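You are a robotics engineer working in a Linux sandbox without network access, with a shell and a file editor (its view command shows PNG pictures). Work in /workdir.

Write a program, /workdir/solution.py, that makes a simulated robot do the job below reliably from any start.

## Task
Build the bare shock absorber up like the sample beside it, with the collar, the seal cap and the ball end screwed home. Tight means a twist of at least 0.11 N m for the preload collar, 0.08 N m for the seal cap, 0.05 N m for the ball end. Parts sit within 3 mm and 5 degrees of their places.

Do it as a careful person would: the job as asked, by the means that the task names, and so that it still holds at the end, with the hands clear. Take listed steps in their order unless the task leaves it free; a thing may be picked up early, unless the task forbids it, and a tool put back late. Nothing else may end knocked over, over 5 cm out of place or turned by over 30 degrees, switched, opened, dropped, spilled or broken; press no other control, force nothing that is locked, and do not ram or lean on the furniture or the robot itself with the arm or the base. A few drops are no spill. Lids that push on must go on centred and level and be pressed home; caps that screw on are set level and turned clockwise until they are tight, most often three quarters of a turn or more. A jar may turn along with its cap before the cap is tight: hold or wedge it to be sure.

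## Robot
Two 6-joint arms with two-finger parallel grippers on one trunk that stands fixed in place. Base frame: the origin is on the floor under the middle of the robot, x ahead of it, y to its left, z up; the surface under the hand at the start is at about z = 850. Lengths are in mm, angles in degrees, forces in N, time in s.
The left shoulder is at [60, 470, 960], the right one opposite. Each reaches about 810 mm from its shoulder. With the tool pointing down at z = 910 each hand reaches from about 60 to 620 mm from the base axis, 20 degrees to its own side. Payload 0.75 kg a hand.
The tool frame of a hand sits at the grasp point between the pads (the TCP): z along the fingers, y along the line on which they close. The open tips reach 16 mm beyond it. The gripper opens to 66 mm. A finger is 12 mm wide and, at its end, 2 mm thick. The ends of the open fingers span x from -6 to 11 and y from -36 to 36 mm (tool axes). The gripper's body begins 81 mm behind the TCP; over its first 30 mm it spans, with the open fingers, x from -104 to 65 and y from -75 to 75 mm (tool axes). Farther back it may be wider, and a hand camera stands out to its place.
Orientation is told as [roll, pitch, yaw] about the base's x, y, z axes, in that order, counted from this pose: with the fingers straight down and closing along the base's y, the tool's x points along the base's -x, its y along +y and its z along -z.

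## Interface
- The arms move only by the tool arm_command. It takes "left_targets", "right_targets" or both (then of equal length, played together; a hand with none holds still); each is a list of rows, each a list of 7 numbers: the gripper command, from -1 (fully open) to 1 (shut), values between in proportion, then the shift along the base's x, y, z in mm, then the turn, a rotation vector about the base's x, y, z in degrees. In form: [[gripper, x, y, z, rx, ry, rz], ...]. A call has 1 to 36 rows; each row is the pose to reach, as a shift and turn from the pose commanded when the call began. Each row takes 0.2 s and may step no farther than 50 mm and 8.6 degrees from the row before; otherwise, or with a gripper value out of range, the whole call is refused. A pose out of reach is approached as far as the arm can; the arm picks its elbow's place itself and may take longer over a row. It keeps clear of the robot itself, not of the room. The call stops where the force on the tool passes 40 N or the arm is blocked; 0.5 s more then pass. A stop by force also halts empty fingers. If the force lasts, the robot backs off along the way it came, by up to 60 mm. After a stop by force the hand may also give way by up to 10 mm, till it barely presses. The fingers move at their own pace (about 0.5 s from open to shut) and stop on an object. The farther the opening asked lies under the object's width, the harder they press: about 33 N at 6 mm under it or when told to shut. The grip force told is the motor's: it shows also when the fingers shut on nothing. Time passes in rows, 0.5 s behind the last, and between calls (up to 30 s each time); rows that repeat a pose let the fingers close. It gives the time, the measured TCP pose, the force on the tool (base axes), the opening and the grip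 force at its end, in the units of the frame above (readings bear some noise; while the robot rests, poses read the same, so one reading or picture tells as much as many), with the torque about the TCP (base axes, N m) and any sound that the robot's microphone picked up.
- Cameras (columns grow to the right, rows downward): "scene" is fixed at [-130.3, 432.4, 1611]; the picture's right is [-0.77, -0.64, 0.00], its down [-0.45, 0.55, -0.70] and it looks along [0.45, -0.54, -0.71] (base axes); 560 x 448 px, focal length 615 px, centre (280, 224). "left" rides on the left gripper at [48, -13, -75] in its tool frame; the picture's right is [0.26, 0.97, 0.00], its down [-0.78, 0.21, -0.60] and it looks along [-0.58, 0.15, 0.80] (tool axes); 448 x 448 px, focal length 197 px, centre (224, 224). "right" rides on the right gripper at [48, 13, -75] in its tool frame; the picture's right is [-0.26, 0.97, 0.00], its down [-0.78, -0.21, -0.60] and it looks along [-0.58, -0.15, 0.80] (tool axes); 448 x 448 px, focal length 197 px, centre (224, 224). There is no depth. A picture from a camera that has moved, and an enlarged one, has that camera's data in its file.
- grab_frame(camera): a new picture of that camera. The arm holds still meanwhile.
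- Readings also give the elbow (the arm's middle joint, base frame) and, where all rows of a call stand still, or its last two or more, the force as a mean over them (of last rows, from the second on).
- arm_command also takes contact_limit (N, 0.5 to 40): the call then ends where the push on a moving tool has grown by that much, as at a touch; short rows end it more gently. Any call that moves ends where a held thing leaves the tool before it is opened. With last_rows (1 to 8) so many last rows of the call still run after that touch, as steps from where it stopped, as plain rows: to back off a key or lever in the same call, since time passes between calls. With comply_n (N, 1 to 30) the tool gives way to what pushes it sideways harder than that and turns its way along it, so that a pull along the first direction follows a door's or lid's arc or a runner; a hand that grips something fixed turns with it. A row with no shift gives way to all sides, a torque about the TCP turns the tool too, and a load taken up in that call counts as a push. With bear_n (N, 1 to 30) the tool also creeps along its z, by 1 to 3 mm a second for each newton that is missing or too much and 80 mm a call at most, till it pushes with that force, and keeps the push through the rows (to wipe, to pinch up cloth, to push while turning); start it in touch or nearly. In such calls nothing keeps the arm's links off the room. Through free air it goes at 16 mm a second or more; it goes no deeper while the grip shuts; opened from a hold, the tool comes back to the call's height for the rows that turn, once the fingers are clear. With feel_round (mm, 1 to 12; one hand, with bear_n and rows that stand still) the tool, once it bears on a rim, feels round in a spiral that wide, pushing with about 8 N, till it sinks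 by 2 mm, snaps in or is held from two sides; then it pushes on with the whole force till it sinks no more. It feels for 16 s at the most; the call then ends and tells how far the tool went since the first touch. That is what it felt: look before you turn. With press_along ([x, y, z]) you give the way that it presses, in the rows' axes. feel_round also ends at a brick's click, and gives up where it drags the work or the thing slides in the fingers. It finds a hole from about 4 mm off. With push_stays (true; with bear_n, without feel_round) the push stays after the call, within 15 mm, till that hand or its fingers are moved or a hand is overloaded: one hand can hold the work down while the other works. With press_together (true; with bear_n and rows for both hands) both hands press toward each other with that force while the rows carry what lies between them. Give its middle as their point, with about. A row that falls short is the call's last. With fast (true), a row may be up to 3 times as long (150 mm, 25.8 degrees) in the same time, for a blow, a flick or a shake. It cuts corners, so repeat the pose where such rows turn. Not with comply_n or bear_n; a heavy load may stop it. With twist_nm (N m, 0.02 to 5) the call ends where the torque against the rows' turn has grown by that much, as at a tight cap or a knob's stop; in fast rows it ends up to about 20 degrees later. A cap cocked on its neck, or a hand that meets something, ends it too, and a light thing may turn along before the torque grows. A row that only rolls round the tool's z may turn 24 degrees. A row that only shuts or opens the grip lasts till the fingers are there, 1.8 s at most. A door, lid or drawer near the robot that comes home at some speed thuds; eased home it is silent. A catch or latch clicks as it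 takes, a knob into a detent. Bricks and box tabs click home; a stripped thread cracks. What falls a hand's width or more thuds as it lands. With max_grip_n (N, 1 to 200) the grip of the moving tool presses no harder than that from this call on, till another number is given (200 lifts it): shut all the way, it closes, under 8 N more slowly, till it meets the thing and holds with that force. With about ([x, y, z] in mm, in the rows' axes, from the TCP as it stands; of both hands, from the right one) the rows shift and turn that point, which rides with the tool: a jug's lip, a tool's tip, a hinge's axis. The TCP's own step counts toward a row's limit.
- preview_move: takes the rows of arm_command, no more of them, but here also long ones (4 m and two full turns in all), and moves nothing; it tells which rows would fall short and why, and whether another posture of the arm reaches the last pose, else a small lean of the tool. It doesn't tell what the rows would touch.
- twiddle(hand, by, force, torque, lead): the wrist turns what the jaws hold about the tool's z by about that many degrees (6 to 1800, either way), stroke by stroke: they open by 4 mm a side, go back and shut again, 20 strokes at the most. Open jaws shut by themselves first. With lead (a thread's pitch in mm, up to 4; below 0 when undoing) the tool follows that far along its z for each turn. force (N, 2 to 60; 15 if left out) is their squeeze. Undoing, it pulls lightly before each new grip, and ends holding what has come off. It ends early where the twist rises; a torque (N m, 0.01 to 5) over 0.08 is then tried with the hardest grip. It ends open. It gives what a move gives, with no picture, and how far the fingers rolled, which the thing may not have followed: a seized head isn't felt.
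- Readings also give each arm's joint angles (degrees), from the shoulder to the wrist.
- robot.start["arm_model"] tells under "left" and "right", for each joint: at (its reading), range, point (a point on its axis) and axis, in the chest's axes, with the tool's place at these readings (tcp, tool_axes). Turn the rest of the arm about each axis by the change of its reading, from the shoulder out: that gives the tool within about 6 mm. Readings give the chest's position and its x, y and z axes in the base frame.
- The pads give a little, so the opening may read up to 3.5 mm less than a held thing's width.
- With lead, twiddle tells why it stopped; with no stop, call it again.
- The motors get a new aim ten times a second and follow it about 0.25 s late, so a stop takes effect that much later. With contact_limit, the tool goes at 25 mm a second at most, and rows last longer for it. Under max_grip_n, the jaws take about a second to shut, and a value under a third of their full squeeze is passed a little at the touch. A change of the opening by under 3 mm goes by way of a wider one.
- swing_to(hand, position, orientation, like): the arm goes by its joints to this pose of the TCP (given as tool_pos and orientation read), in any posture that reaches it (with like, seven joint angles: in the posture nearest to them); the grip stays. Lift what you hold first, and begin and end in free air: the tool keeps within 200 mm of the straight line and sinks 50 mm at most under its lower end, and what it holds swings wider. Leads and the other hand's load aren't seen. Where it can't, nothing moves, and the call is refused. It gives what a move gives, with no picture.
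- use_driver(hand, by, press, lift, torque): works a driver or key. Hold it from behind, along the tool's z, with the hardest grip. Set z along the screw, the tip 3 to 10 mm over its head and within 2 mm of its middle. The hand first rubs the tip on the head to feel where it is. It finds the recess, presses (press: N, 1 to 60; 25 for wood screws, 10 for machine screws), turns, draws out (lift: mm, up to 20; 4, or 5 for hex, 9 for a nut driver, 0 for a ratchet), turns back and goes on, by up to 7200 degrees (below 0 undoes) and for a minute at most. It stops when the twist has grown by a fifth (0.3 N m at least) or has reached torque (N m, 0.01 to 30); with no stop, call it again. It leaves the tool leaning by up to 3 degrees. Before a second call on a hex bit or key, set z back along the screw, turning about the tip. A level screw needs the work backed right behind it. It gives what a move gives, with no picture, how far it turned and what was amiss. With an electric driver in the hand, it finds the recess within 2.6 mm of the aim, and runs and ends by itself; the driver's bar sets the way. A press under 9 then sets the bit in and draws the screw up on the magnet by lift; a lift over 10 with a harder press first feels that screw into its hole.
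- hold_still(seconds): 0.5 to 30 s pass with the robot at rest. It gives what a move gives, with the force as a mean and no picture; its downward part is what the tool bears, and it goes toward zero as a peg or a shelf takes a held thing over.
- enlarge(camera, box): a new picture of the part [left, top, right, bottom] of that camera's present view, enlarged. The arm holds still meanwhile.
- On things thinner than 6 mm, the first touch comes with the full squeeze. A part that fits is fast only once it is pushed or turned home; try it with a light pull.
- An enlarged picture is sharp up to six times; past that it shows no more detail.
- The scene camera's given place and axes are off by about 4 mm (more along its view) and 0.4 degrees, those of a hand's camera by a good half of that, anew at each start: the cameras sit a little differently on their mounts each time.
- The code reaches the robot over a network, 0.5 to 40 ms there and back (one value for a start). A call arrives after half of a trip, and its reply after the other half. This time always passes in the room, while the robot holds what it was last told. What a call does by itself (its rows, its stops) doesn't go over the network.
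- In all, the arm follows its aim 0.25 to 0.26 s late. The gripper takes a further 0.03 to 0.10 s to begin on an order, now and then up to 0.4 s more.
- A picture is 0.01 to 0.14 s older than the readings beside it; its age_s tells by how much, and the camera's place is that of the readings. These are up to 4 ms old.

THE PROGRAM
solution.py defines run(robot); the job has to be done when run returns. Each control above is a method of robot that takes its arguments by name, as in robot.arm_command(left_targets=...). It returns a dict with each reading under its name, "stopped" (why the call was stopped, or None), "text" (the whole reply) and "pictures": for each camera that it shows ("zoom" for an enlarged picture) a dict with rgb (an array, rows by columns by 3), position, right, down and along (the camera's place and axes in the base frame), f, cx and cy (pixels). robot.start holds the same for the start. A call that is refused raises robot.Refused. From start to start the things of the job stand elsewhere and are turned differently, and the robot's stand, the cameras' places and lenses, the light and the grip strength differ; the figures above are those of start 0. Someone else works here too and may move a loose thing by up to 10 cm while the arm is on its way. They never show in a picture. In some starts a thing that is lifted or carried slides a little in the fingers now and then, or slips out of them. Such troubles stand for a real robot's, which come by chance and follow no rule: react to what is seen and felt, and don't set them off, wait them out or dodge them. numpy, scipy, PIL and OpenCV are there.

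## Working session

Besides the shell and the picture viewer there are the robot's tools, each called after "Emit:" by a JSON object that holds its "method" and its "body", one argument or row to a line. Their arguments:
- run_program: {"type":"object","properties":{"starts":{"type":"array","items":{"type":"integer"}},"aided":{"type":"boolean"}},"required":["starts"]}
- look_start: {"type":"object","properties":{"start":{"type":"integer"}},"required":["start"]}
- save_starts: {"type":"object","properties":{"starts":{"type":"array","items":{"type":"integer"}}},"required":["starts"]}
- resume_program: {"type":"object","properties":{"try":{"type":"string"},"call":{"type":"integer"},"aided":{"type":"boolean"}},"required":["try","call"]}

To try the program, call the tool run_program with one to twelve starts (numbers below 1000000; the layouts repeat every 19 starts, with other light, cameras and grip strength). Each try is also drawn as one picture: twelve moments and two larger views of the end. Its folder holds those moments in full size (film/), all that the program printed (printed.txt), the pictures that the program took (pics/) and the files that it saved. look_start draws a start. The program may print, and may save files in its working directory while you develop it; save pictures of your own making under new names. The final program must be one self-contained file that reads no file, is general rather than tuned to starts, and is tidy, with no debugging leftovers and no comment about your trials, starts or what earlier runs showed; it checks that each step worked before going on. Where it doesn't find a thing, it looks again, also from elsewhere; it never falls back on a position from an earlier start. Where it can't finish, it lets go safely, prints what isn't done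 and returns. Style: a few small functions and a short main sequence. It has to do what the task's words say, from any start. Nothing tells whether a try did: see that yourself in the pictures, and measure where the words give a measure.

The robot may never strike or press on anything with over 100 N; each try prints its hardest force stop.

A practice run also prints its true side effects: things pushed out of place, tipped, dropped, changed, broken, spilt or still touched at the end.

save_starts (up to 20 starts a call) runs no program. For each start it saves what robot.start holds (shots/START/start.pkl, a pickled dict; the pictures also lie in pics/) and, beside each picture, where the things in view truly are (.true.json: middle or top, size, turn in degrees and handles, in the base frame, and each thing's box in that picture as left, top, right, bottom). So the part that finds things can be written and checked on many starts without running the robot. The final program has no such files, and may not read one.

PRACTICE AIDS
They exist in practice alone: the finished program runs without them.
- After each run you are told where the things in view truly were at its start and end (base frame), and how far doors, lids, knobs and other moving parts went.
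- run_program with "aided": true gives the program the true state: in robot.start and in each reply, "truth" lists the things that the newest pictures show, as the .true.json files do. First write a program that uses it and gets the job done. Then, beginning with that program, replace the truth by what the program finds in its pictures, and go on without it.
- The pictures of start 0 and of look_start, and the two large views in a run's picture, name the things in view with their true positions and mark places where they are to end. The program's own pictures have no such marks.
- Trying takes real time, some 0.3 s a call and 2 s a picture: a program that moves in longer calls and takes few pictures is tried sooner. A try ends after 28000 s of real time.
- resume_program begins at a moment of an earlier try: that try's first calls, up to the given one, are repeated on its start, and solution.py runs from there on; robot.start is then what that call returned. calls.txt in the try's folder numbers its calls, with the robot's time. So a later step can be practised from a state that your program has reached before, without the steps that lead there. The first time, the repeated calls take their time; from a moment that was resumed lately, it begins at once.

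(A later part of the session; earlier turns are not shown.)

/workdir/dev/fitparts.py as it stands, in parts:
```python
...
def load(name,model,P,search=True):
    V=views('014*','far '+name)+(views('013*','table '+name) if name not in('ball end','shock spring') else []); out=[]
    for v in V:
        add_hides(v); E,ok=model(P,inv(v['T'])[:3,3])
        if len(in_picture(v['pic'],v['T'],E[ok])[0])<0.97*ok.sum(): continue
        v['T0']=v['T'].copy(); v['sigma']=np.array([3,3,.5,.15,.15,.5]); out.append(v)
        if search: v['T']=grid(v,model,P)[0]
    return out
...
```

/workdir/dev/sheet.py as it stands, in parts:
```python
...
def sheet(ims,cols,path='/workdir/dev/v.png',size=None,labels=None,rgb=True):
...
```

Emit:
{"method": "run_program", "body": {
  "starts": [200,201,202,203,204,205,206,207,208,209],
  "aided": true
}}

```text
start 200: the program ran to its end; ended at 687 s after 412 calls; force stops 0; side effects: none; picture: runs/019_start200/film.png
truly, at the start (base frame, mm): bump stop middle [326.0, -75.0, 855.0], turned -93.0 degrees; spacer ring middle [436.0, 383.0, 854.0], turned -2.0 degrees; shock spring middle [411.0, -2.0, 882.0], turned -162.0 degrees; spring cup middle [458.0, 227.0, 856.0], turned 121.0 degrees; preload collar middle [503.0, 46.0, 854.0], turned 107.0 degrees; seal cap middle [374.0, 366.0, 856.0], turned -108.0 degrees; ball end middle [296.0, 121.0, 864.0], turned 66.0 degrees; steering wheel middle [566.0, 256.0, 1002.0], turned to 0.0 degrees (shut 0.0, open 35.0); steering trim knob middle [607.0, 268.0, 1043.0], turned to -0.0 degrees (shut -90.0, open 90.0); transmitter power switch middle [607.0, 317.0, 1042.0], slid to 0.0 (shut 0.0, open 8.0); yellow-ringed spare front wheel middle [560.0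, 150.0, 867.0], turned -90.0 degrees; radio transmitter middle [610.0, 282.0, 966.0], turned -90.0 degrees; truing lever middle [626.0, 3.0, 1005.0], turned to -0.0 degrees (shut 0.0, open 28.0); truer arbor middle [633.0, -20.0, 920.0], turned to -0.0 degrees (shut 0.0, open 360.0); sanding block middle [590.0, -215.0, 865.0], turned 0.0 degrees
truly, at the end (base frame, mm): bump stop middle [326.0, -75.0, 855.0], turned -93.0 degrees; spacer ring middle [436.0, 383.0, 854.0], turned -2.0 degrees; shock spring middle [411.0, -2.0, 882.0], turned -162.0 degrees; spring cup middle [458.0, 227.0, 856.0], turned 121.0 degrees; preload collar middle [375.0, 80.0, 889.0], turned -114.0 degrees; seal cap middle [374.0, 366.0, 856.0], turned -108.0 degrees; ball end middle [296.0, 121.0, 864.0], turned 66.0 degrees; transmitter power switch middle [607.0, 317.0, 1042.0], slid to 0.0 (shut 0.0, open 8.0); steering wheel middle [566.0, 256.0, 1002.0], turned to 0.0 degrees (shut 0.0, open 35.0); steering trim knob middle [607.0, 268.0, 1043.0], turned to -0.0 degrees (shut -90.0, open 90.0); radio transmitter middle [610.0, 282.0, 966.0], turned -90.0 degrees
truly, parts that move: steering wheel turns from 0 (shut) to 35 (open) degrees: 0 at the start, 0 to 0 on the way, 0 at the end; steering trim knob turns from -90 (shut) to 90 (open) degrees: -0 at the start, -0 to -0 on the way, -0 at the end; transmitter power switch slides from 0 (shut) to 8 (open) mm: 0 at the start, 0 to 0 on the way, 0 at the end; truing lever turns from 0 (shut) to 28 (open) degrees: -0 at the start, -0 to -0 on the way, -0 at the end; truer arbor turns from 0 (shut) to 360 (open) degrees: -0 at the start, -0 to -0 on the way, -0 at the end; truer switch slides from 0 (shut) to 12 (open) mm: 0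 at the start, 0 to 0 on the way, 0 at the end; pack D connector turns from 0 (shut) to 40 (open) degrees: -0 at the start, -0 to -0 on the way, -0 at the end
Trying again: the preload collar is no longer where it was.
Trying again: the preload collar is no longer where it was.
The preload collar is screwed home with 0.31 N m.
Trying again: the spacer ring does not show under the hand.
Trying again: the spacer ring does not show under the hand.
Trying again: the spacer ring does not show under the hand.
Trying again: the spacer ring does not show under the hand.
Trying again: the spacer ring does not show under the hand.
Trying again: the spacer ring does not show under the hand.
Trying again: the spacer ring does not show under the hand.
Trying again: the spacer ring does not show under the hand.
Trying again: the spacer ring does not show under the hand.
Trying again: the spacer ring does not show under the hand.
Trying again: the spacer ring does not show under the hand.
Trying again: the spacer ring does not show under the hand.
Trying again: the spacer ring does not show under the hand.
Trying again: the spacer ring does not show under the hand.
Trying again: the spacer ring does not show under the hand.
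Trying again: the spacer ring does not show under the hand.
Trying again: the spacer ring does not show under the hand.
Trying again: the spacer ring does not show under the hand.
Trying again: the spacer ring does not show under the hand.
Trying again: the spacer ring does not show under the hand.
Trying again: the spacer ring does not show under the hand.
Trying again: the spacer ring does not show under the hand.
Trying again: the spacer ring does not show under the hand.
Trying again: the spacer ring does not show under the hand.
Stopped: the spacer ring could not be put on. Not done: spacer ring, seal cap, bump stop, shock spring, spring cup, ball end.

start 201: the program ran to its end; ended at 970 s after 735 calls; force stops 0; side effects: none; picture: runs/019_start201/film.png
truly, at the start (base frame, mm): bump stop middle [303.0, 254.0, 855.0], turned 172.0 degrees; spacer ring middle [251.0, 158.0, 854.0], turned 179.0 degrees; shock spring middle [362.0, -180.0, 882.0], turned 79.0 degrees; spring cup middle [299.0, 329.0, 856.0], turned 99.0 degrees; preload collar middle [407.0, -21.0, 854.0], turned 8.0 degrees; seal cap middle [401.0, 125.0, 856.0], turned -112.0 degrees; ball end middle [241.0, 25.0, 864.0], turned -127.0 degrees; steering wheel middle [516.0, 206.0, 1002.0], turned to 0.0 degrees (shut 0.0, open 35.0); steering trim knob middle [557.0, 218.0, 1043.0], turned to -0.0 degrees (shut -90.0, open 90.0); transmitter power switch middle [557.0, 267.0, 1042.0], slid to 0.0 (shut 0.0, open 8.0); radio transmitter middle [560.0, 232.0, 966.0], turned -90.0 degrees; yellow-ringed spare front wheel middle [510.0, 100.0, 867.0], turned -90.0 degrees; truing lever middle [576.0, -47.0, 1005.0], turned to -0.0 degrees (shut 0.0, open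 28.0); truer switch middle [544.0, 4.0, 890.0], slid to 0.0 (shut 0.0, open 12.0); truer arbor middle [583.0, -70.0, 920.0], turned to -0.0 degrees (shut 0.0, open 360.0); sanding block middle [540.0, -265.0, 865.0], turned 0.0 degrees
truly, at the end (base frame, mm): bump stop middle [325.0, 30.0, 947.0], turned -145.0 degrees; spacer ring middle [325.0, 30.0, 897.0], turned 108.0 degrees; shock spring middle [325.0, 30.0, 933.0], turned -43.0 degrees; spring cup middle [325.0, 30.0, 968.0], turned -92.0 degrees; preload collar middle [325.0, 30.0, 888.0], turned 127.0 degrees; seal cap middle [325.0, 30.0, 936.0], turned -32.0 degrees; ball end middle [325.0, 30.0, 988.0], turned 141.0 degrees; transmitter power switch middle [557.0, 267.0, 1042.0], slid to 0.0 (shut 0.0, open 8.0); steering wheel middle [516.0, 206.0, 1002.0], turned to 0.0 degrees (shut 0.0, open 35.0); steering trim knob middle [557.0, 218.0, 1043.0], turned to -0.0 degrees (shut -90.0, open 90.0); battery pack middle [506.0, 653.0, 869.0], turned -90.0 degrees; throttle trigger middle [560.0, 259.0, 951.0], turned to -0.0 degrees (shut 0.0, open 24.0); red charging lead middle [573.0, 435.0, 853.0]; radio transmitter middle [560.0, 232.0, 966.0], turned -90.0 degrees; black charging lead middle [576.0, 442.0, 854.0]; sanding block middle [540.0, -265.0, 865.0], turned 0.0 degrees
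truly, parts that move: steering wheel turns from 0 (shut) to 35 (open) degrees: 0 at the start, 0 to 0 on the way, 0 at the end; steering trim knob turns from -90 (shut) to 90 (open) degrees: -0 at the start, -0 to -0 on the way, -0 at the end; transmitter power switch slides from 0 (shut) to 8 (open) mm: 0 at the start, 0 to 0 on the way, 0 at the end; truing lever turns from 0 (shut) to 28 (open) degrees: -0 at the start, -0 to -0 on the way, -0 at the end; truer switch slides from 0 (shut) to 12 (open) mm: 0 at the start, 0 to 0 on the way, 0 at the end; truer arbor turns from 0 (shut) to 360 (open) degrees: -0 at the start, -0 to -0 on the way, -0 at the end; throttle trigger turns from 0 (shut) to 24 (open) degrees: -0 at the start, -0 to -0 on the way, -0 at the end
The preload collar is screwed home with 0.38 N m.
The seal cap is screwed home with 0.21 N m.
Trying again: the bump stop does not show under the hand.
The ball end is screwed home with 0.19 N m.
The shock absorber is built.

start 202: the program ran to its end; ended at 287 s after 145 calls; force stops 0; side effects: none; picture: runs/019_start202/film.png
truly, at the start (base frame, mm): bump stop middle [388.0, 15.0, 855.0], turned -39.0 degrees; spacer ring middle [469.0, 303.0, 854.0], turned 25.0 degrees; shock spring middle [453.0, -90.0, 882.0], turned 52.0 degrees; spring cup middle [359.0, 333.0, 856.0], turned 140.0 degrees; preload collar middle [447.0, 0.0, 854.0], turned 136.0 degrees; seal cap middle [528.0, 294.0, 856.0], turned -134.0 degrees; ball end middle [460.0, 60.0, 864.0], turned -178.0 degrees; steering wheel middle [616.0, 306.0, 1002.0], turned to 0.0 degrees (shut 0.0, open 35.0); truing lever middle [676.0, 53.0, 1005.0], turned to -0.0 degrees (shut 0.0, open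 28.0); yellow-ringed spare front wheel middle [610.0, 200.0, 867.0], turned -90.0 degrees; truer switch middle [644.0, 104.0, 890.0], slid to 0.0 (shut 0.0, open 12.0); steering trim knob middle [657.0, 318.0, 1043.0], turned to -0.0 degrees (shut -90.0, open 90.0)
truly, at the end (base frame, mm): bump stop middle [388.0, 15.0, 855.0], turned -39.0 degrees; spacer ring middle [469.0, 303.0, 854.0], turned 25.0 degrees; shock spring middle [453.0, -90.0, 882.0], turned 52.0 degrees; spring cup middle [359.0, 333.0, 856.0], turned 140.0 degrees; preload collar middle [425.0, 130.0, 892.0], turned -174.0 degrees; seal cap middle [528.0, 294.0, 856.0], turned -134.0 degrees; ball end middle [460.0, 60.0, 864.0], turned -178.0 degrees; steering wheel middle [616.0, 306.0, 1002.0], turned to 0.0 degrees (shut 0.0, open 35.0); transmitter power switch middle [657.0, 367.0, 1042.0], slid to 0.0 (shut 0.0, open 8.0); steering trim knob middle [657.0, 318.0, 1043.0], turned to -0.0 degrees (shut -90.0, open 90.0)
truly, parts that move: steering wheel turns from 0 (shut) to 35 (open) degrees: 0 at the start, 0 to 0 on the way, 0 at the end; truing lever turns from 0 (shut) to 28 (open) degrees: -0 at the start, -0 to -0 on the way, -0 at the end; truer switch slides from 0 (shut) to 12 (open) mm: 0 at the start, 0 to 0 on the way, 0 at the end; steering trim knob turns from -90 (shut) to 90 (open) degrees: -0 at the start, -0 to -0 on the way, -0 at the end; transmitter power switch slides from 0 (shut) to 8 (open) mm: 0 at the start, 0 to 0 on the way, 0 at the end; truer arbor turns from 0 (shut) to 360 (open) degrees: -0 at the start, -0 to -0 on the way, -0 at the end; throttle trigger turns from 0 (shut) to 24 (open) degrees: -0 at the start, -0 to -0 on the way, -0 at the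 end
Stopped: the preload collar could not be put on. Not done: preload collar, spacer ring, seal cap, bump stop, shock spring, spring cup, ball end.

start 203: the program ran to its end; ended at 262 s after 137 calls; force stops 0; side effects: none; picture: runs/019_start203/film.png
truly, at the start (base frame, mm): bump stop middle [344.0, 183.0, 855.0], turned -78.0 degrees; spacer ring middle [551.0, 25.0, 854.0], turned -159.0 degrees; shock spring middle [414.0, -116.0, 882.0], turned 151.0 degrees; spring cup middle [420.0, 421.0, 856.0], turned 11.0 degrees; preload collar middle [545.0, 120.0, 854.0], turned 49.0 degrees; seal cap middle [390.0, 299.0, 856.0], turned -150.0 degrees; ball end middle [341.0, 143.0, 864.0], turned 174.0 degrees; steering wheel middle [616.0, 306.0, 1002.0], turned to 0.0 degrees (shut 0.0, open 35.0); steering trim knob middle [657.0, 318.0, 1043.0], turned to -0.0 degrees (shut -90.0, open 90.0); yellow-ringed spare front wheel middle [610.0, 200.0, 867.0], turned -90.0 degrees; radio transmitter middle [660.0, 332.0, 966.0], turned -90.0 degrees; truing lever middle [676.0, 53.0, 1005.0], turned to -0.0 degrees (shut 0.0, open 28.0)
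truly, at the end (base frame, mm): bump stop middle [344.0, 183.0, 855.0], turned -78.0 degrees; spacer ring middle [551.0, 25.0, 854.0], turned -159.0 degrees; shock spring middle [414.0, -116.0, 882.0], turned 151.0 degrees; spring cup middle [420.0, 421.0, 856.0], turned 11.0 degrees; preload collar middle [425.0, 130.0, 892.0], turned 159.0 degrees; seal cap middle [390.0, 299.0, 856.0], turned -150.0 degrees; ball end middle [341.0, 143.0, 864.0], turned 174.0 degrees; steering wheel middle [616.0, 306.0, 1002.0], turned to 0.0 degrees (shut 0.0, open 35.0); steering trim knob middle [657.0, 318.0, 1043.0], turned to -0.0 degrees (shut -90.0, open 90.0)
truly, parts that move: steering wheel turns from 0 (shut) to 35 (open) degrees: 0 at the start, 0 to 0 on the way, 0 at the end; steering trim knob turns from -90 (shut) to 90 (open) degrees: -0 at the start, -0 to -0 on the way, -0 at the end; truing lever turns from 0 (shut) to 28 (open) degrees: -0 at the start, -0 to -0 on the way, -0 at the end; truer arbor turns from 0 (shut) to 360 (open) degrees: -0 at the start, -0 to -0 on the way, -0 at the end; truer switch slides from 0 (shut) to 12 (open) mm: 0 at the start, 0 to 0 on the way, 0 at the end; transmitter power switch slides from 0 (shut) to 8 (open) mm: 0 at the start, 0 to 0 on the way, 0 at the end; throttle trigger turns from 0 (shut) to 24 (open) degrees: -0 at the start, -0 to -0 on the way, -0 at the end; pack C connector turns from 0 (shut) to 40 (open) degrees: -0 at the start, -0 to -0 on the way, -0 at the end
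Stopped: the preload collar could not be put on. Not done: preload collar, spacer ring, seal cap, bump stop, shock spring, spring cup, ball end.

start 204: the program ran to its end; ended at 216 s after 122 calls; force stops 0; side effects: none; picture: runs/019_start204/film.png
truly, at the start (base frame, mm): bump stop middle [320.0, 44.0, 855.0], turned 24.0 degrees; spacer ring middle [366.0, 216.0, 854.0], turned 7.0 degrees; shock spring middle [347.0, -111.0, 882.0], turned -43.0 degrees; spring cup middle [325.0, 133.0, 856.0], turned -15.0 degrees; preload collar middle [443.0, 49.0, 854.0], turned 83.0 degrees; seal cap middle [498.0, 243.0, 856.0], turned -156.0 degrees; ball end middle [427.0, -82.0, 864.0], turned -175.0 degrees; steering wheel middle [566.0, 156.0, 1002.0], turned to 0.0 degrees (shut 0.0, open 35.0); steering trim knob middle [607.0, 168.0, 1043.0], turned to -0.0 degrees (shut -90.0, open 90.0); transmitter power switch middle [607.0, 217.0, 1042.0], slid to 0.0 (shut 0.0, open 8.0); yellow-ringed spare front wheel middle [560.0, 50.0, 867.0], turned -90.0 degrees; radio transmitter middle [610.0, 182.0, 966.0], turned -90.0 degrees; truing lever middle [625.0, -97.0, 1005.0], turned to -0.0 degrees (shut 0.0, open 28.0); truer switch middle [594.0, -46.0, 890.0], slid to 0.0 (shut 0.0, open 12.0); truer arbor middle [633.0, -120.0, 920.0], turned to -0.0 degrees (shut 0.0, open 360.0)
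truly, at the end (base frame, mm): bump stop middle [320.0, 44.0, 855.0], turned 24.0 degrees; spacer ring middle [366.0, 216.0, 854.0], turned 7.0 degrees; shock spring middle [347.0, -111.0, 882.0], turned -43.0 degrees; spring cup middle [325.0, 133.0, 856.0], turned -15.0 degrees; preload collar middle [375.0, -20.0, 892.0], turned -167.0 degrees; seal cap middle [498.0, 243.0, 856.0], turned -156.0 degrees; ball end middle [427.0, -82.0, 864.0], turned -175.0 degrees; charging lead plug middle [565.0, 477.0, 853.0], turned 0.0 degrees; battery pack middle [557.0, 603.0, 869.0], turned -90.0 degrees; transmitter power switch middle [607.0, 217.0, 1042.0], slid to 0.0 (shut 0.0, open 8.0); steering wheel middle [566.0, 156.0, 1002.0], turned to 0.0 degrees (shut 0.0, open 35.0)
truly, parts that move: steering wheel turns from 0 (shut) to 35 (open) degrees: 0 at the start, 0 to 0 on the way, 0 at the end; steering trim knob turns from -90 (shut) to 90 (open) degrees: -0 at the start, -0 to -0 on the way, -0 at the end; transmitter power switch slides from 0 (shut) to 8 (open) mm: 0 at the start, 0 to 0 on the way, 0 at the end; truing lever turns from 0 (shut) to 28 (open) degrees: -0 at the start, -0 to -0 on the way, -0 at the end; truer switch slides from 0 (shut) to 12 (open) mm: 0 at the start, 0 to 0 on the way, 0 at the end; truer arbor turns from 0 (shut) to 360 (open) degrees: -0 at the start, -0 to -0 on the way, -0 at the end; throttle trigger turns from 0 (shut) to 24 (open) degrees: -0 at the start, -0 to -0 on the way, -0 at the end
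Stopped: the preload collar could not be put on. Not done: preload collar, spacer ring, seal cap, bump stop, shock spring, spring cup, ball end.

start 205: the program ran to its end; ended at 454 s after 333 calls; force stops 0; side effects: none; picture: runs/019_start205/film.png
truly, at the start (base frame, mm): bump stop middle [298.0, -103.0, 855.0], turned 63.0 degrees; spacer ring middle [251.0, -198.0, 854.0], turned 88.0 degrees; shock spring middle [397.0, -178.0, 882.0], turned -12.0 degrees; spring cup middle [390.0, -250.0, 856.0], turned 83.0 degrees; preload collar middle [385.0, -333.0, 854.0], turned 157.0 degrees; seal cap middle [327.0, -352.0, 856.0], turned 68.0 degrees; ball end middle [252.0, -325.0, 864.0], turned -86.0 degrees; truing lever middle [575.0, -347.0, 1005.0], turned to -0.0 degrees (shut 0.0, open 28.0); steering wheel middle [515.0, -94.0, 1002.0], turned to 0.0 degrees (shut 0.0, open 35.0); yellow-ringed spare front wheel middle [510.0, -200.0, 867.0], turned -90.0 degrees; truer arbor middle [583.0, -370.0, 920.0], turned to -0.0 degrees (shut 0.0, open 360.0); battery pack middle [507.0, 353.0, 869.0], turned -90.0 degrees; hex driver middle [439.0, 717.0, 859.0], turned 1.0 degrees; pliers handle middle [239.0, 742.0, 858.0], turned to 0.0 degrees (shut 0.0, open 32.0); radio transmitter middle [560.0, -68.0, 966.0], turned -90.0 degrees; tyre truer middle [600.0, -370.0, 910.0], turned -90.0 degrees
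truly, at the end (base frame, mm): bump stop middle [298.0, -103.0, 855.0], turned 63.0 degrees; spacer ring middle [325.0, -270.0, 897.0], turned 88.0 degrees; shock spring middle [397.0, -178.0, 882.0], turned -12.0 degrees; spring cup middle [390.0, -250.0, 856.0], turned 83.0 degrees; preload collar middle [325.0, -270.0, 889.0], turned 31.0 degrees; seal cap middle [327.0, -352.0, 856.0], turned 68.0 degrees; ball end middle [252.0, -325.0, 864.0], turned -86.0 degrees; truing lever middle [575.0, -347.0, 1005.0], turned to -0.0 degrees (shut 0.0, open 28.0); pack C connector middle [506.0, 339.0, 879.0], turned to -0.0 degrees (shut 0.0, open 40.0); battery pack middle [507.0, 353.0, 869.0], turned -90.0 degrees; sanding block middle [540.0, -565.0, 865.0], turned 0.0 degrees; truer arbor middle [583.0, -370.0, 920.0], turned to -0.0 degrees (shut 0.0, open 360.0); hex driver middle [439.0, 717.0, 859.0], turned 1.0 degrees; pliers handle middle [239.0, 742.0, 858.0], turned to 0.0 degrees (shut 0.0, open 32.0); pliers middle [246.0, 773.0, 857.0], turned -153.0 degrees; tyre truer middle [600.0, -370.0, 910.0], turned -90.0 degrees
truly, parts that move: truing lever turns from 0 (shut) to 28 (open) degrees: -0 at the start, -0 to -0 on the way, -0 at the end; steering wheel turns from 0 (shut) to 35 (open) degrees: 0 at the start, 0 to 0 on the way, 0 at the end; truer arbor turns from 0 (shut) to 360 (open) degrees: -0 at the start, -0 to -0 on the way, -0 at the end; pliers handle turns from 0 (shut) to 32 (open) degrees: 0 at the start, 0 to 0 on the way, 0 at the end; pack C connector turns from 0 (shut) to 40 (open) degrees: -0 at the start, -0 to -0 on the way, -0 at the end; steering trim knob turns from -90 (shut) to 90 (open) degrees: -0 at the start,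 -0 to -0 on the way, -0 at the end; transmitter power switch slides from 0 (shut) to 8 (open) mm: 0 at the start, 0 to 0 on the way, 0 at the end; truer switch slides from 0 (shut) to 12 (open) mm: 0 at the start, 0 to 0 on the way, 0 at the end
The preload collar is screwed home with 0.41 N m.
Trying again: the spacer ring does not show under the hand.
Stopped: the seal cap could not be put on. Not done: seal cap, bump stop, shock spring, spring cup, ball end.

start 206: the program ran to its end; ended at 457 s after 320 calls; force stops 0; side effects: none; picture: runs/019_start206/film.png
truly, at the start (base frame, mm): bump stop middle [290.0, 71.0, 855.0], turned 8.0 degrees; spacer ring middle [425.0, 304.0, 854.0], turned -8.0 degrees; shock spring middle [360.0, -146.0, 882.0], turned 12.0 degrees; spring cup middle [493.0, -44.0, 856.0], turned 166.0 degrees; preload collar middle [444.0, -99.0, 854.0], turned 136.0 degrees; seal cap middle [455.0, 99.0, 856.0], turned -82.0 degrees; ball end middle [317.0, -214.0, 864.0], turned -86.0 degrees; steering wheel middle [566.0, 156.0, 1002.0], turned to 0.0 degrees (shut 0.0, open 35.0); steering trim knob middle [607.0, 168.0, 1043.0], turned to -0.0 degrees (shut -90.0, open 90.0); transmitter power switch middle [607.0, 217.0, 1042.0], slid to 0.0 (shut 0.0, open 8.0); yellow-ringed spare front wheel middle [560.0, 50.0, 867.0], turned -90.0 degrees; radio transmitter middle [610.0, 182.0, 966.0], turned -90.0 degrees; truing lever middle [626.0, -97.0, 1005.0], turned to -0.0 degrees (shut 0.0, open 28.0); truer switch middle [594.0, -46.0, 890.0], slid to 0.0 (shut 0.0, open 12.0); truer arbor middle [633.0, -120.0, 920.0], turned to -0.0 degrees (shut 0.0, open 360.0); sanding block middle [590.0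, -315.0, 865.0], turned 0.0 degrees
truly, at the end (base frame, mm): bump stop middle [290.0, 71.0, 855.0], turned 8.0 degrees; spacer ring middle [425.0, 304.0, 854.0], turned -8.0 degrees; shock spring middle [360.0, -146.0, 882.0], turned 12.0 degrees; spring cup middle [493.0, -44.0, 856.0], turned 166.0 degrees; preload collar middle [375.0, -20.0, 889.0], turned 95.0 degrees; seal cap middle [455.0, 99.0, 856.0], turned -82.0 degrees; ball end middle [317.0, -214.0, 864.0], turned -86.0 degrees; pack C connector middle [556.0, 589.0, 879.0], turned to -0.0 degrees (shut 0.0, open 40.0); charging lead plug middle [565.0, 477.0, 853.0], turned 0.0 degrees; battery pack middle [556.0, 603.0, 869.0], turned -90.0 degrees; transmitter power switch middle [607.0, 217.0, 1042.0], slid to 0.0 (shut 0.0, open 8.0)
truly, parts that move: steering wheel turns from 0 (shut) to 35 (open) degrees: 0 at the start, 0 to 0 on the way, 0 at the end; steering trim knob turns from -90 (shut) to 90 (open) degrees: -0 at the start, -0 to -0 on the way, -0 at the end; transmitter power switch slides from 0 (shut) to 8 (open) mm: 0 at the start, 0 to 0 on the way, 0 at the end; truing lever turns from 0 (shut) to 28 (open) degrees: -0 at the start, -0 to -0 on the way, -0 at the end; truer switch slides from 0 (shut) to 12 (open) mm: 0 at the start, 0 to 0 on the way, 0 at the end; truer arbor turns from 0 (shut) to 360 (open) degrees: -0 at the start, -0 to -0 on the way, -0 at the end; pack C connector turns from 0 (shut) to 40 (open) degrees: -0 at the start, -0 to -0 on the way, -0 at the end; throttle trigger turns from 0 (shut) to 24 (open) degrees: -0 at the start, -0 to -0 on the way, -0 at the end
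Trying again: the preload collar is not down on its seat.
Stopped: the preload collar could not be put on. Not done: preload collar, spacer ring, seal cap, bump stop, shock spring, spring cup, ball end.

start 207: the program ran to its end; ended at 1292 s after 984 calls; force stops 0; side effects: none; picture: runs/019_start207/film.png
truly, at the start (base frame, mm): bump stop middle [301.0, -17.0, 855.0], turned 10.0 degrees; spacer ring middle [319.0, 224.0, 854.0], turned 50.0 degrees; shock spring middle [449.0, -94.0, 882.0], turned 95.0 degrees; spring cup middle [306.0, 326.0, 856.0], turned -15.0 degrees; preload collar middle [397.0, -159.0, 854.0], turned -66.0 degrees; seal cap middle [476.0, 92.0, 856.0], turned -174.0 degrees; ball end middle [296.0, -135.0, 864.0], turned -165.0 degrees; steering wheel middle [566.0, 156.0, 1002.0], turned to 0.0 degrees (shut 0.0, open 35.0); steering trim knob middle [607.0, 168.0, 1043.0], turned to -0.0 degrees (shut -90.0, open 90.0); truing lever middle [626.0, -97.0, 1005.0], turned to -0.0 degrees (shut 0.0, open 28.0); transmitter power switch middle [607.0, 217.0, 1042.0], slid to 0.0 (shut 0.0, open 8.0); yellow-ringed spare front wheel middle [560.0, 50.0, 867.0], turned -90.0 degrees; sanding block middle [590.0, -315.0, 865.0], turned 0.0 degrees; radio transmitter middle [610.0, 182.0, 966.0], turned -90.0 degrees; truer arbor middle [633.0, -120.0, 920.0], turned to -0.0 degrees (shut 0.0, open 360.0); tyre truer middle [650.0, -120.0, 910.0], turned -90.0 degrees
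truly, at the end (base frame, mm): bump stop middle [375.0, -20.0, 947.0], turned 116.0 degrees; spacer ring middle [375.0, -20.0, 897.0], turned 39.0 degrees; shock spring middle [375.0, -21.0, 933.0], turned -137.0 degrees; spring cup middle [375.0, -20.0, 968.0], turned 5.0 degrees; preload collar middle [375.0, -20.0, 888.0], turned -75.0 degrees; seal cap middle [375.0, -20.0, 936.0], turned -168.0 degrees; ball end middle [375.0, -20.0, 988.0], turned 88.0 degrees; transmitter power switch middle [607.0, 217.0, 1042.0], slid to 0.0 (shut 0.0, open 8.0)
truly, parts that move: steering wheel turns from 0 (shut) to 35 (open) degrees: 0 at the start, 0 to 0 on the way, 0 at the end; steering trim knob turns from -90 (shut) to 90 (open) degrees: -0 at the start, -0 to -0 on the way, -0 at the end; truing lever turns from 0 (shut) to 28 (open) degrees: -0 at the start, -0 to -0 on the way, -0 at the end; transmitter power switch slides from 0 (shut) to 8 (open) mm: 0 at the start, 0 to 0 on the way, 0 at the end; truer arbor turns from 0 (shut) to 360 (open) degrees: -0 at the start, -0 to -0 on the way, -0 at the end; throttle trigger turns from 0 (shut) to 24 (open) degrees: -0 at the start, -0 to -0 on the way, -0 at the end; truer switch slides from 0 (shut) to 12 (open) mm: 0 at the start, 0 to 0 on the way, 0 at the end
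Trying again: the preload collar does not go on.
The preload collar is screwed home with 0.34 N m.
Trying again: the spacer ring does not go on.
Trying again: the seal cap is no longer where it was.
The seal cap is screwed home with 0.24 N m.
Trying again: the spring cup does not go on.
The ball end is screwed home with 0.11 N m.
The shock absorber is built.

start 208: the program ran to its end; ended at 643 s after 430 calls; force stops 0; side effects: none; picture: runs/019_start208/film.png
truly, at the start (base frame, mm): bump stop middle [459.0, 240.0, 855.0], turned -88.0 degrees; spacer ring middle [310.0, 289.0, 854.0], turned -135.0 degrees; shock spring middle [428.0, -94.0, 882.0], turned -179.0 degrees; spring cup middle [501.0, 126.0, 856.0], turned 90.0 degrees; preload collar middle [480.0, -56.0, 854.0], turned -84.0 degrees; seal cap middle [349.0, 350.0, 856.0], turned 126.0 degrees; ball end middle [330.0, 28.0, 864.0], turned 68.0 degrees; steering wheel middle [566.0, 306.0, 1002.0], turned to 0.0 degrees (shut 0.0, open 35.0); steering trim knob middle [607.0, 318.0, 1043.0], turned to -0.0 degrees (shut -90.0, open 90.0); yellow-ringed spare front wheel middle [560.0, 200.0, 867.0], turned -90.0 degrees; truing lever middle [626.0, 53.0, 1005.0], turned to -0.0 degrees (shut 0.0, open 28.0); transmitter power switch middle [607.0, 367.0, 1042.0], slid to 0.0 (shut 0.0, open 8.0); radio transmitter middle [610.0, 332.0, 966.0], turned -90.0 degrees; truer arbor middle [633.0, 30.0, 920.0], turned to -0.0 degrees (shut 0.0, open 360.0); sanding block middle [590.0, -165.0, 865.0], turned 0.0 degrees
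truly, at the end (base frame, mm): bump stop middle [459.0, 240.0, 855.0], turned -88.0 degrees; spacer ring middle [375.0, 130.0, 897.0], turned 175.0 degrees; shock spring middle [428.0, -94.0, 882.0], turned -179.0 degrees; spring cup middle [501.0, 126.0, 856.0], turned 90.0 degrees; preload collar middle [375.0, 130.0, 889.0], turned -91.0 degrees; seal cap middle [349.0, 350.0, 856.0], turned 126.0 degrees; ball end middle [330.0, 28.0, 864.0], turned 68.0 degrees; steering wheel middle [566.0, 306.0, 1002.0], turned to 0.0 degrees (shut 0.0, open 35.0); transmitter power switch middle [607.0, 367.0, 1042.0], slid to 0.0 (shut 0.0, open 8.0); steering trim knob middle [607.0, 318.0, 1043.0], turned to -0.0 degrees (shut -90.0, open 90.0); radio transmitter middle [610.0, 332.0, 966.0], turned -90.0 degrees
truly, parts that move: steering wheel turns from 0 (shut) to 35 (open) degrees: 0 at the start, 0 to 0 on the way, 0 at the end; steering trim knob turns from -90 (shut) to 90 (open) degrees: -0 at the start, -0 to -0 on the way, -0 at the end; truing lever turns from 0 (shut) to 28 (open) degrees: -0 at the start, -0 to -0 on the way, -0 at the end; transmitter power switch slides from 0 (shut) to 8 (open) mm: 0 at the start, 0 to 0 on the way, 0 at the end; truer arbor turns from 0 (shut) to 360 (open) degrees: -0 at the start, -0 to -0 on the way, -0 at the end; truer switch slides from 0 (shut) to 12 (open) mm: 0 at the start, 0 to 0 on the way, 0 at the end; throttle trigger turns from 0 (shut) to 24 (open) degrees: -0 at the start, -0 to -0 on the way, -0 at the end; pack D connector turns from 0 (shut) to 40 (open) degrees: -0 at the start, -0 to -0 on the way, -0 at the end
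Trying again: the preload collar does not show under the hand.
The preload collar is screwed home with 0.29 N m.
Trying again: the seal cap is no longer where it was.
Trying again: the seal cap is no longer where it was.
Trying again: the seal cap is no longer where it was.
Trying again: the seal cap is no longer where it was.
Stopped: the seal cap could not be put on. Not done: seal cap, bump stop, shock spring, spring cup, ball end.

start 209: the program ran to its end; ended at 325 s after 185 calls; force stops 0; side effects: none; picture: runs/019_start209/film.png
truly, at the start (base frame, mm): bump stop middle [318.0, 212.0, 855.0], turned -156.0 degrees; spacer ring middle [440.0, -35.0, 854.0], turned -117.0 degrees; shock spring middle [343.0, -65.0, 882.0], turned 111.0 degrees; spring cup middle [265.0, 91.0, 856.0], turned 45.0 degrees; preload collar middle [333.0, -165.0, 854.0], turned -164.0 degrees; seal cap middle [371.0, 226.0, 856.0], turned -62.0 degrees; ball end middle [236.0, 40.0, 864.0], turned -93.0 degrees; steering wheel middle [516.0, 206.0, 1002.0], turned to 0.0 degrees (shut 0.0, open 35.0); steering trim knob middle [557.0, 218.0, 1043.0], turned to -0.0 degrees (shut -90.0, open 90.0); transmitter power switch middle [557.0, 267.0, 1042.0], slid to 0.0 (shut 0.0, open 8.0); radio transmitter middle [560.0, 232.0, 966.0], turned -90.0 degrees; truing lever middle [575.0, -47.0, 1005.0], turned to -0.0 degrees (shut 0.0, open 28.0); yellow-ringed spare front wheel middle [510.0, 100.0, 867.0], turned -90.0 degrees; truer arbor middle [583.0, -70.0, 920.0], turned to -0.0 degrees (shut 0.0, open 360.0); sanding block middle [540.0, -265.0, 865.0], turned 0.0 degrees; tyre truer middle [600.0, -70.0, 910.0], turned -90.0 degrees
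truly, at the end (base frame, mm): bump stop middle [318.0, 212.0, 855.0], turned -156.0 degrees; spacer ring middle [440.0, -35.0, 854.0], turned -117.0 degrees; shock spring middle [343.0, -65.0, 882.0], turned 111.0 degrees; spring cup middle [265.0, 91.0, 856.0], turned 45.0 degrees; preload collar middle [234.0, -52.0, 854.0], turned -143.0 degrees; seal cap middle [371.0, 226.0, 856.0], turned -62.0 degrees; ball end middle [236.0, 40.0, 864.0], turned -93.0 degrees; transmitter power switch middle [557.0, 267.0, 1042.0], slid to 0.0 (shut 0.0, open 8.0); charging lead plug middle [515.0, 527.0, 853.0], turned 0.0 degrees; steering wheel middle [516.0, 206.0, 1002.0], turned to 0.0 degrees (shut 0.0, open 35.0); steering trim knob middle [557.0, 218.0, 1043.0], turned to -0.0 degrees (shut -90.0, open 90.0); throttle trigger middle [560.0, 259.0, 951.0], turned to -0.0 degrees (shut 0.0, open 24.0); red charging lead middle [573.0, 435.0, 853.0]; black charging lead middle [576.0, 442.0, 854.0]; radio transmitter middle [560.0, 232.0, 966.0], turned -90.0 degrees; sanding block middle [540.0, -265.0, 865.0], turned 0.0 degrees
truly, parts that move: steering wheel turns from 0 (shut) to 35 (open) degrees: 0 at the start, 0 to 0 on the way, 0 at the end; steering trim knob turns from -90 (shut) to 90 (open) degrees: -0 at the start, -0 to -0 on the way, -0 at the end; transmitter power switch slides from 0 (shut) to 8 (open) mm: 0 at the start, 0 to 0 on the way, 0 at the end; truing lever turns from 0 (shut) to 28 (open) degrees: -0 at the start, -0 to -0 on the way, -0 at the end; truer arbor turns from 0 (shut) to 360 (open) degrees: -0 at the start, -0 to -0 on the way, -0 at the end; throttle trigger turns from 0 (shut) to 24 (open) degrees: -0 at the start,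 -0 to -0 on the way, -0 at the end; truer switch slides from 0 (shut) to 12 (open) mm: 0 at the start, 0 to 0 on the way, 0 at the end; charger stop key slides from 0 (shut) to 2 (open) mm: -0 at the start, -0 to -0 on the way, -0 at the end
Trying again: the preload collar is no longer where it was.
Trying again: the preload collar does not go down.
Trying again: the preload collar does not go down.
Trying again: the preload collar is no longer where it was.
Stopped: the preload collar could not be put on. Not done: preload collar, spacer ring, seal cap, bump stop, shock spring, spring cup, ball end.
```

```bash
cd /workdir/dev; cat accept.py; python3 accept.py '019*' | cut -c1-260; cat sheet.py
```

```text
import sys,glob,re,numpy as np,collections
# share / colour of true and false sightings, from logs
res=collections.defaultdict(list)
for f in sum((glob.glob(f'/workdir/runs/{p}/log.txt') for p in sys.argv[1:]),[]):
    L=open(f).read().split('\n'); off=None
    for a,b in zip(L,L[1:]):
        if 'STAND' in a:
            S=np.array(re.findall(r'[-\d.]+',a.split('STAND')[1]),float)[:2]
            off=S-np.array([min((325,375,425),key=lambda x:abs(x-S[0])),min((130,80,30,-20,-120,-270),key=lambda y:abs(y-S[1]))])
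        m=re.search(r'\[(\d+)\] (\w+) ([a-z ]+) share ([\d.]+)',a); n=re.search(r'colour ([\d.]+) (\w+) \[([^\]]*)\] spin (\S+) true \[([^\]]*)\]',b)
        if m and n:
            X=np.array(n[3].split(),float); T=np.array(n[5].split(','),float); d=np.linalg.norm(X[:2]-off-T[:2])
            res[m[3],m[2],bool(d<7)].append((float(m[4]),float(n[1]),f.split('start')[1].split('/')[0]+':'+m[1]))
for k in sorted(res):
    v=sorted(res[k],reverse=not k[2]); c=sorted(res[k],key=lambda t:t[1])
    print(k,len(v),' '.join('%.2f/%.2f(%s)'%t for t in v[:5]),'| low colour %.2f/%.2f(%s)'%c[0] if k[2] else '')
('ball end', 'far', False) 37 0.49/0.42(201:24) 0.45/0.75(201:69) 0.44/1.00(207:68) 0.44/1.00(201:61) 0.43/0.75(203:26) 
('ball end', 'far', True) 20 0.63/0.83(205:11) 0.68/1.00(204:8) 0.69/0.83(200:11) 0.72/0.75(208:33) 0.72/0.92(201:36) | low colour 0.72/0.75(208:33)
('ball end', 'held', True) 8 0.63/1.00(201:105) 0.65/1.00(201:103) 0.65/1.00(201:104) 0.69/1.00(201:102) 0.80/1.00(207:120) | low colour 0.69/1.00(201:102)
('ball end', 'mounted', True) 4 0.87/1.00(207:128) 0.88/1.00(201:107) 0.89/0.92(201:110) 0.89/1.00(207:125) | low colour 0.89/0.92(201:110)
('ball end', 'table', True) 2 0.73/0.92(201:100) 0.76/1.00(207:118) | low colour 0.73/0.92(201:100)
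('bump stop', 'far', True) 26 0.38/1.00(206:21) 0.39/1.00(206:14) 0.40/1.00(206:24) 0.41/1.00(200:9) 0.42/1.00(202:27) | low colour 0.54/0.94(208:11)
('bump stop', 'held', True) 8 0.81/0.94(201:77) 0.82/0.94(201:78) 0.84/0.94(201:76) 0.85/0.94(201:75) 0.88/1.00(207:86) | low colour 0.85/0.94(201:75)
('bump stop', 'mounted', True) 2 0.62/0.94(201:80) 0.69/0.94(207:90) | low colour 0.62/0.94(201:80)
('bump stop', 'table', False) 1 0.08/0.00(201:64) 
('bump stop', 'table', True) 2 0.80/0.94(201:73) 0.86/1.00(207:83) | low colour 0.80/0.94(201:73)
('preload collar', 'far', False) 1 0.53/0.00(204:31) 
('preload collar', 'far', True) 38 0.18/1.00(209:45) 0.20/1.00(209:43) 0.22/1.00(209:23) 0.24/0.75(200:29) 0.24/0.81(209:6) | low colour 0.30/0.62(204:6)
('preload collar', 'held', True) 48 0.48/0.88(209:30) 0.51/0.88(209:31) 0.55/0.75(209:36) 0.55/0.81(209:35) 0.58/0.81(209:28) | low colour 0.69/0.69(207:29)
('preload collar', 'mounted', False) 4 0.27/0.00(209:21) 0.22/0.00(200:41) 0.19/0.00(209:42) 0.13/0.00(200:34) 
('preload collar', 'mounted', True) 16 0.25/0.62(206:44) 0.27/0.62(202:36) 0.28/0.62(203:34) 0.28/0.62(204:30) 0.28/0.62(206:42) | low colour 0.43/0.62(208:42)
('preload collar', 'table', False) 1 0.01/0.00(208:26) 
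('preload collar', 'table', True) 10 0.36/0.75(206:32) 0.41/0.62(209:26) 0.45/0.88(204:23) 0.49/0.81(208:35) 0.50/1.00(200:48) | low colour 0.41/0.62(209:26)
('seal cap', 'far', False) 52 0.45/0.06(207:63) 0.43/0.56(205:9) 0.43/0.19(209:39) 0.42/1.00(200:19) 0.42/0.31(201:15) 
('seal cap', 'far', True) 52 0.36/1.00(203:20) 0.37/1.00(202:25) 0.38/1.00(203:10) 0.38/1.00(205:8) 0.40/1.00(205:60) | low colour 0.50/0.81(208:47)
('seal cap', 'held', True) 8 0.90/0.81(201:54) 0.91/0.81(201:53) 0.92/0.81(201:51) 0.92/0.81(201:52) 0.92/0.88(207:75) | low colour 0.92/0.81(201:51)
('seal cap', 'mounted', False) 6 0.20/0.50(208:61) 0.19/0.38(208:75) 0.19/0.31(207:62) 0.17/0.44(205:59) 0.17/0.38(208:93) 
('seal cap', 'mounted', True) 4 0.81/1.00(201:56) 0.81/1.00(207:80) 0.82/0.94(201:59) 0.85/0.94(207:77) | low colour 0.82/0.94(201:59)
('seal cap', 'table', True) 2 0.89/0.88(201:49) 0.90/0.94(207:70) | low colour 0.89/0.88(201:49)
('shock spring', 'far', True) 20 0.39/1.00(204:7) 0.46/1.00(206:29) 0.47/1.00(206:7) 0.51/1.00(208:25) 0.51/1.00(208:30) | low colour 0.76/0.97(209:37)
('shock spring', 'held', True) 8 0.48/0.72(201:87) 0.55/0.69(207:98) 0.55/0.72(201:85) 0.56/0.66(207:97) 0.56/0.69(207:96) | low colour 0.57/0.66(207:95)
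('shock spring', 'mounted', True) 2 0.67/0.81(201:89) 0.67/0.84(207:100) | low colour 0.67/0.81(201:89)
('shock spring', 'table', True) 2 0.56/0.97(201:82) 0.57/1.00(207:93) | low colour 0.56/0.97(201:82)
('spacer ring', 'far', False) 9 0.45/0.12(208:29) 0.43/0.12(208:24) 0.42/0.19(207:26) 0.41/0.12(206:22) 0.39/0.12(207:7) 
('spacer ring', 'far', True) 42 0.52/1.00(206:18) 0.56/1.00(200:101) 0.57/1.00(200:77) 0.58/1.00(200:91) 0.61/1.00(200:81) | low colour 0.87/0.62(203:7)
('spacer ring', 'held', True) 20 0.78/0.62(208:52) 0.81/0.62(208:53) 0.84/0.75(205:55) 0.84/0.81(205:54) 0.88/0.75(207:50) | low colour 0.78/0.62(208:52)
('spacer ring', 'mounted', True) 4 0.75/0.69(201:46) 0.81/0.69(208:55) 0.82/0.75(205:57) 0.84/0.81(207:57) | low colour 0.81/0.69(208:55)
('spacer ring', 'table', False) 1 0.03/0.00(205:43) 
('spacer ring', 'table', True) 28 0.38/1.00(200:92) 0.39/0.94(200:62) 0.39/1.00(200:76) 0.39/1.00(200:84) 0.39/1.00(200:88) | low colour 0.97/0.81(201:39)
('spring cup', 'far', False) 3 0.39/0.62(208:28) 0.35/0.69(208:23) 0.32/0.75(207:92) 
('spring cup', 'far', True) 19 0.62/0.88(206:8) 0.63/1.00(200:14) 0.79/1.00(206:30) 0.80/1.00(205:10) 0.81/1.00(207:19) | low colour 0.92/0.88(208:32)
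('spring cup', 'held', True) 12 0.95/1.00(201:93) 0.97/1.00(201:94) 0.97/1.00(201:95) 0.97/1.00(201:96) 0.99/0.81(207:112) | low colour 1.00/0.81(207:106)
('spring cup', 'mounted', True) 2 0.86/0.75(201:98) 0.92/0.75(207:116) | low colour 0.86/0.75(201:98)
('spring cup', 'table', True) 2 0.99/0.88(207:104) 0.99/1.00(201:91) | low colour 0.99/0.88(207:104)
import cv2,numpy as np
def sheet(ims,cols,path='/workdir/dev/v.png',size=None,labels=None,rgb=True):
    out=[]
    for i,im in enumerate(ims):
        im=np.ascontiguousarray(im[:,:,::-1] if rgb else im)
        h,w=size or ims[0].shape[:2]
        if im.shape[:2]!=(h,w):
            k=min(h/im.shape[0],w/im.shape[1]); im=cv2.resize(im,(int(im.shape[1]*k),int(im.shape[0]*k)),interpolation=cv2.INTER_AREA if k<1 else cv2.INTER_CUBIC)
            c=np.zeros((h,w,3),np.uint8); c[:im.shape[0],:im.shape[1]]=im; im=c
        cv2.putText(im,str(labels[i] if labels else i),(3,14),0,0.5,(0,255,0),1); out.append(im)
    while len(out)%cols: out.append(np.zeros_like(out[0]))
    cv2.imwrite(path,np.vstack([np.hstack(out[i:i+cols]) for i in range(0,len(out),cols)]))
```

```bash
cd /workdir/dev; cat data.py show.py; cat > showfit.py <<'E'
import sys; from vis import *; from sheet import sheet; import pickle,glob
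# showfit.py run start:n ... [raw]
run=sys.argv[1]; ims=[]; labels=[]
for a in sys.argv[2:]:
    s,n=a.split(':'); d=glob.glob(f'/workdir/runs/{run}_start{s}')[0]
    v=pickle.load(open(f'{d}/t{int(n):03d}.pkl','rb')); im=cv2.imread(f'{d}/t{int(n):03d}.jpg')[:,:,::-1]
    ims+=[v['pic']['rgb'],im]; labels+=[a+' '+v['tag'],'%.2f f=%.0f'%(v['share'],v['pic']['f'])]
sheet(ims,6,size=(300,300),labels=labels)
E
python3 showfit.py 019 209:45 200:29 204:6 206:44 202:36 206:32 203:20 205:60 208:47 200:92 206:18 206:21
```

```text
import pickle,glob,sys
sys.path.insert(0,'/workdir'); sys.path.insert(0,'/workdir/dev')
def views(pattern,tag):
    out=[]
    for f in sorted(glob.glob(f'/workdir/runs/{pattern}/t[0-9]*.pkl')):
        v=pickle.load(open(f,'rb'))
        if v['tag'].startswith(tag) and '014_start31' not in f: v['file']=f; v['name']=f.split('/')[-2].split('start')[1]+':'+f[-7:-4]; out.append(v)
    return out
def add_hides(v):
    import vis, numpy as np
    lens,width=v['lens'],v['width']
    v['pic']['hides']=lambda X: vis.in_fingers(vis.apply(lens,vis.unit(X)[:,None]*np.arange(30,170,1.)[:,None]),width).any(1)
import sys,glob,cv2
sys.path.insert(0,'/workdir/dev')
from sheet import sheet
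# usage: show.py rundir cols size item...   item: N -> tNNN.jpg ; pN -> pics/N_*.png ; last
d,cols,size=sys.argv[1],int(sys.argv[2]),int(sys.argv[3]); fs=[]
d=glob.glob('/workdir/runs/'+d+'*')[0]
for a in sys.argv[4:]:
    if a=='last': fs.append(sorted(glob.glob(d+'/pics/*.png'))[-1])
    elif a[0]=='l': fs.append(sorted(glob.glob(d+'/pics/*.png'))[-int(a[1:])])
    elif a[0]=='p': fs.append(glob.glob(d+'/pics/%03d_*.png'%int(a[1:]))[0])
    elif a[0]=='f': fs.append(d+'/'+a[1:])
    else: fs.append(d+'/t%03d.jpg'%int(a))
sheet([cv2.imread(f) for f in fs],cols,path='/workdir/dev/v.png',size=(size,size),labels=sys.argv[4:],rgb=False)
```

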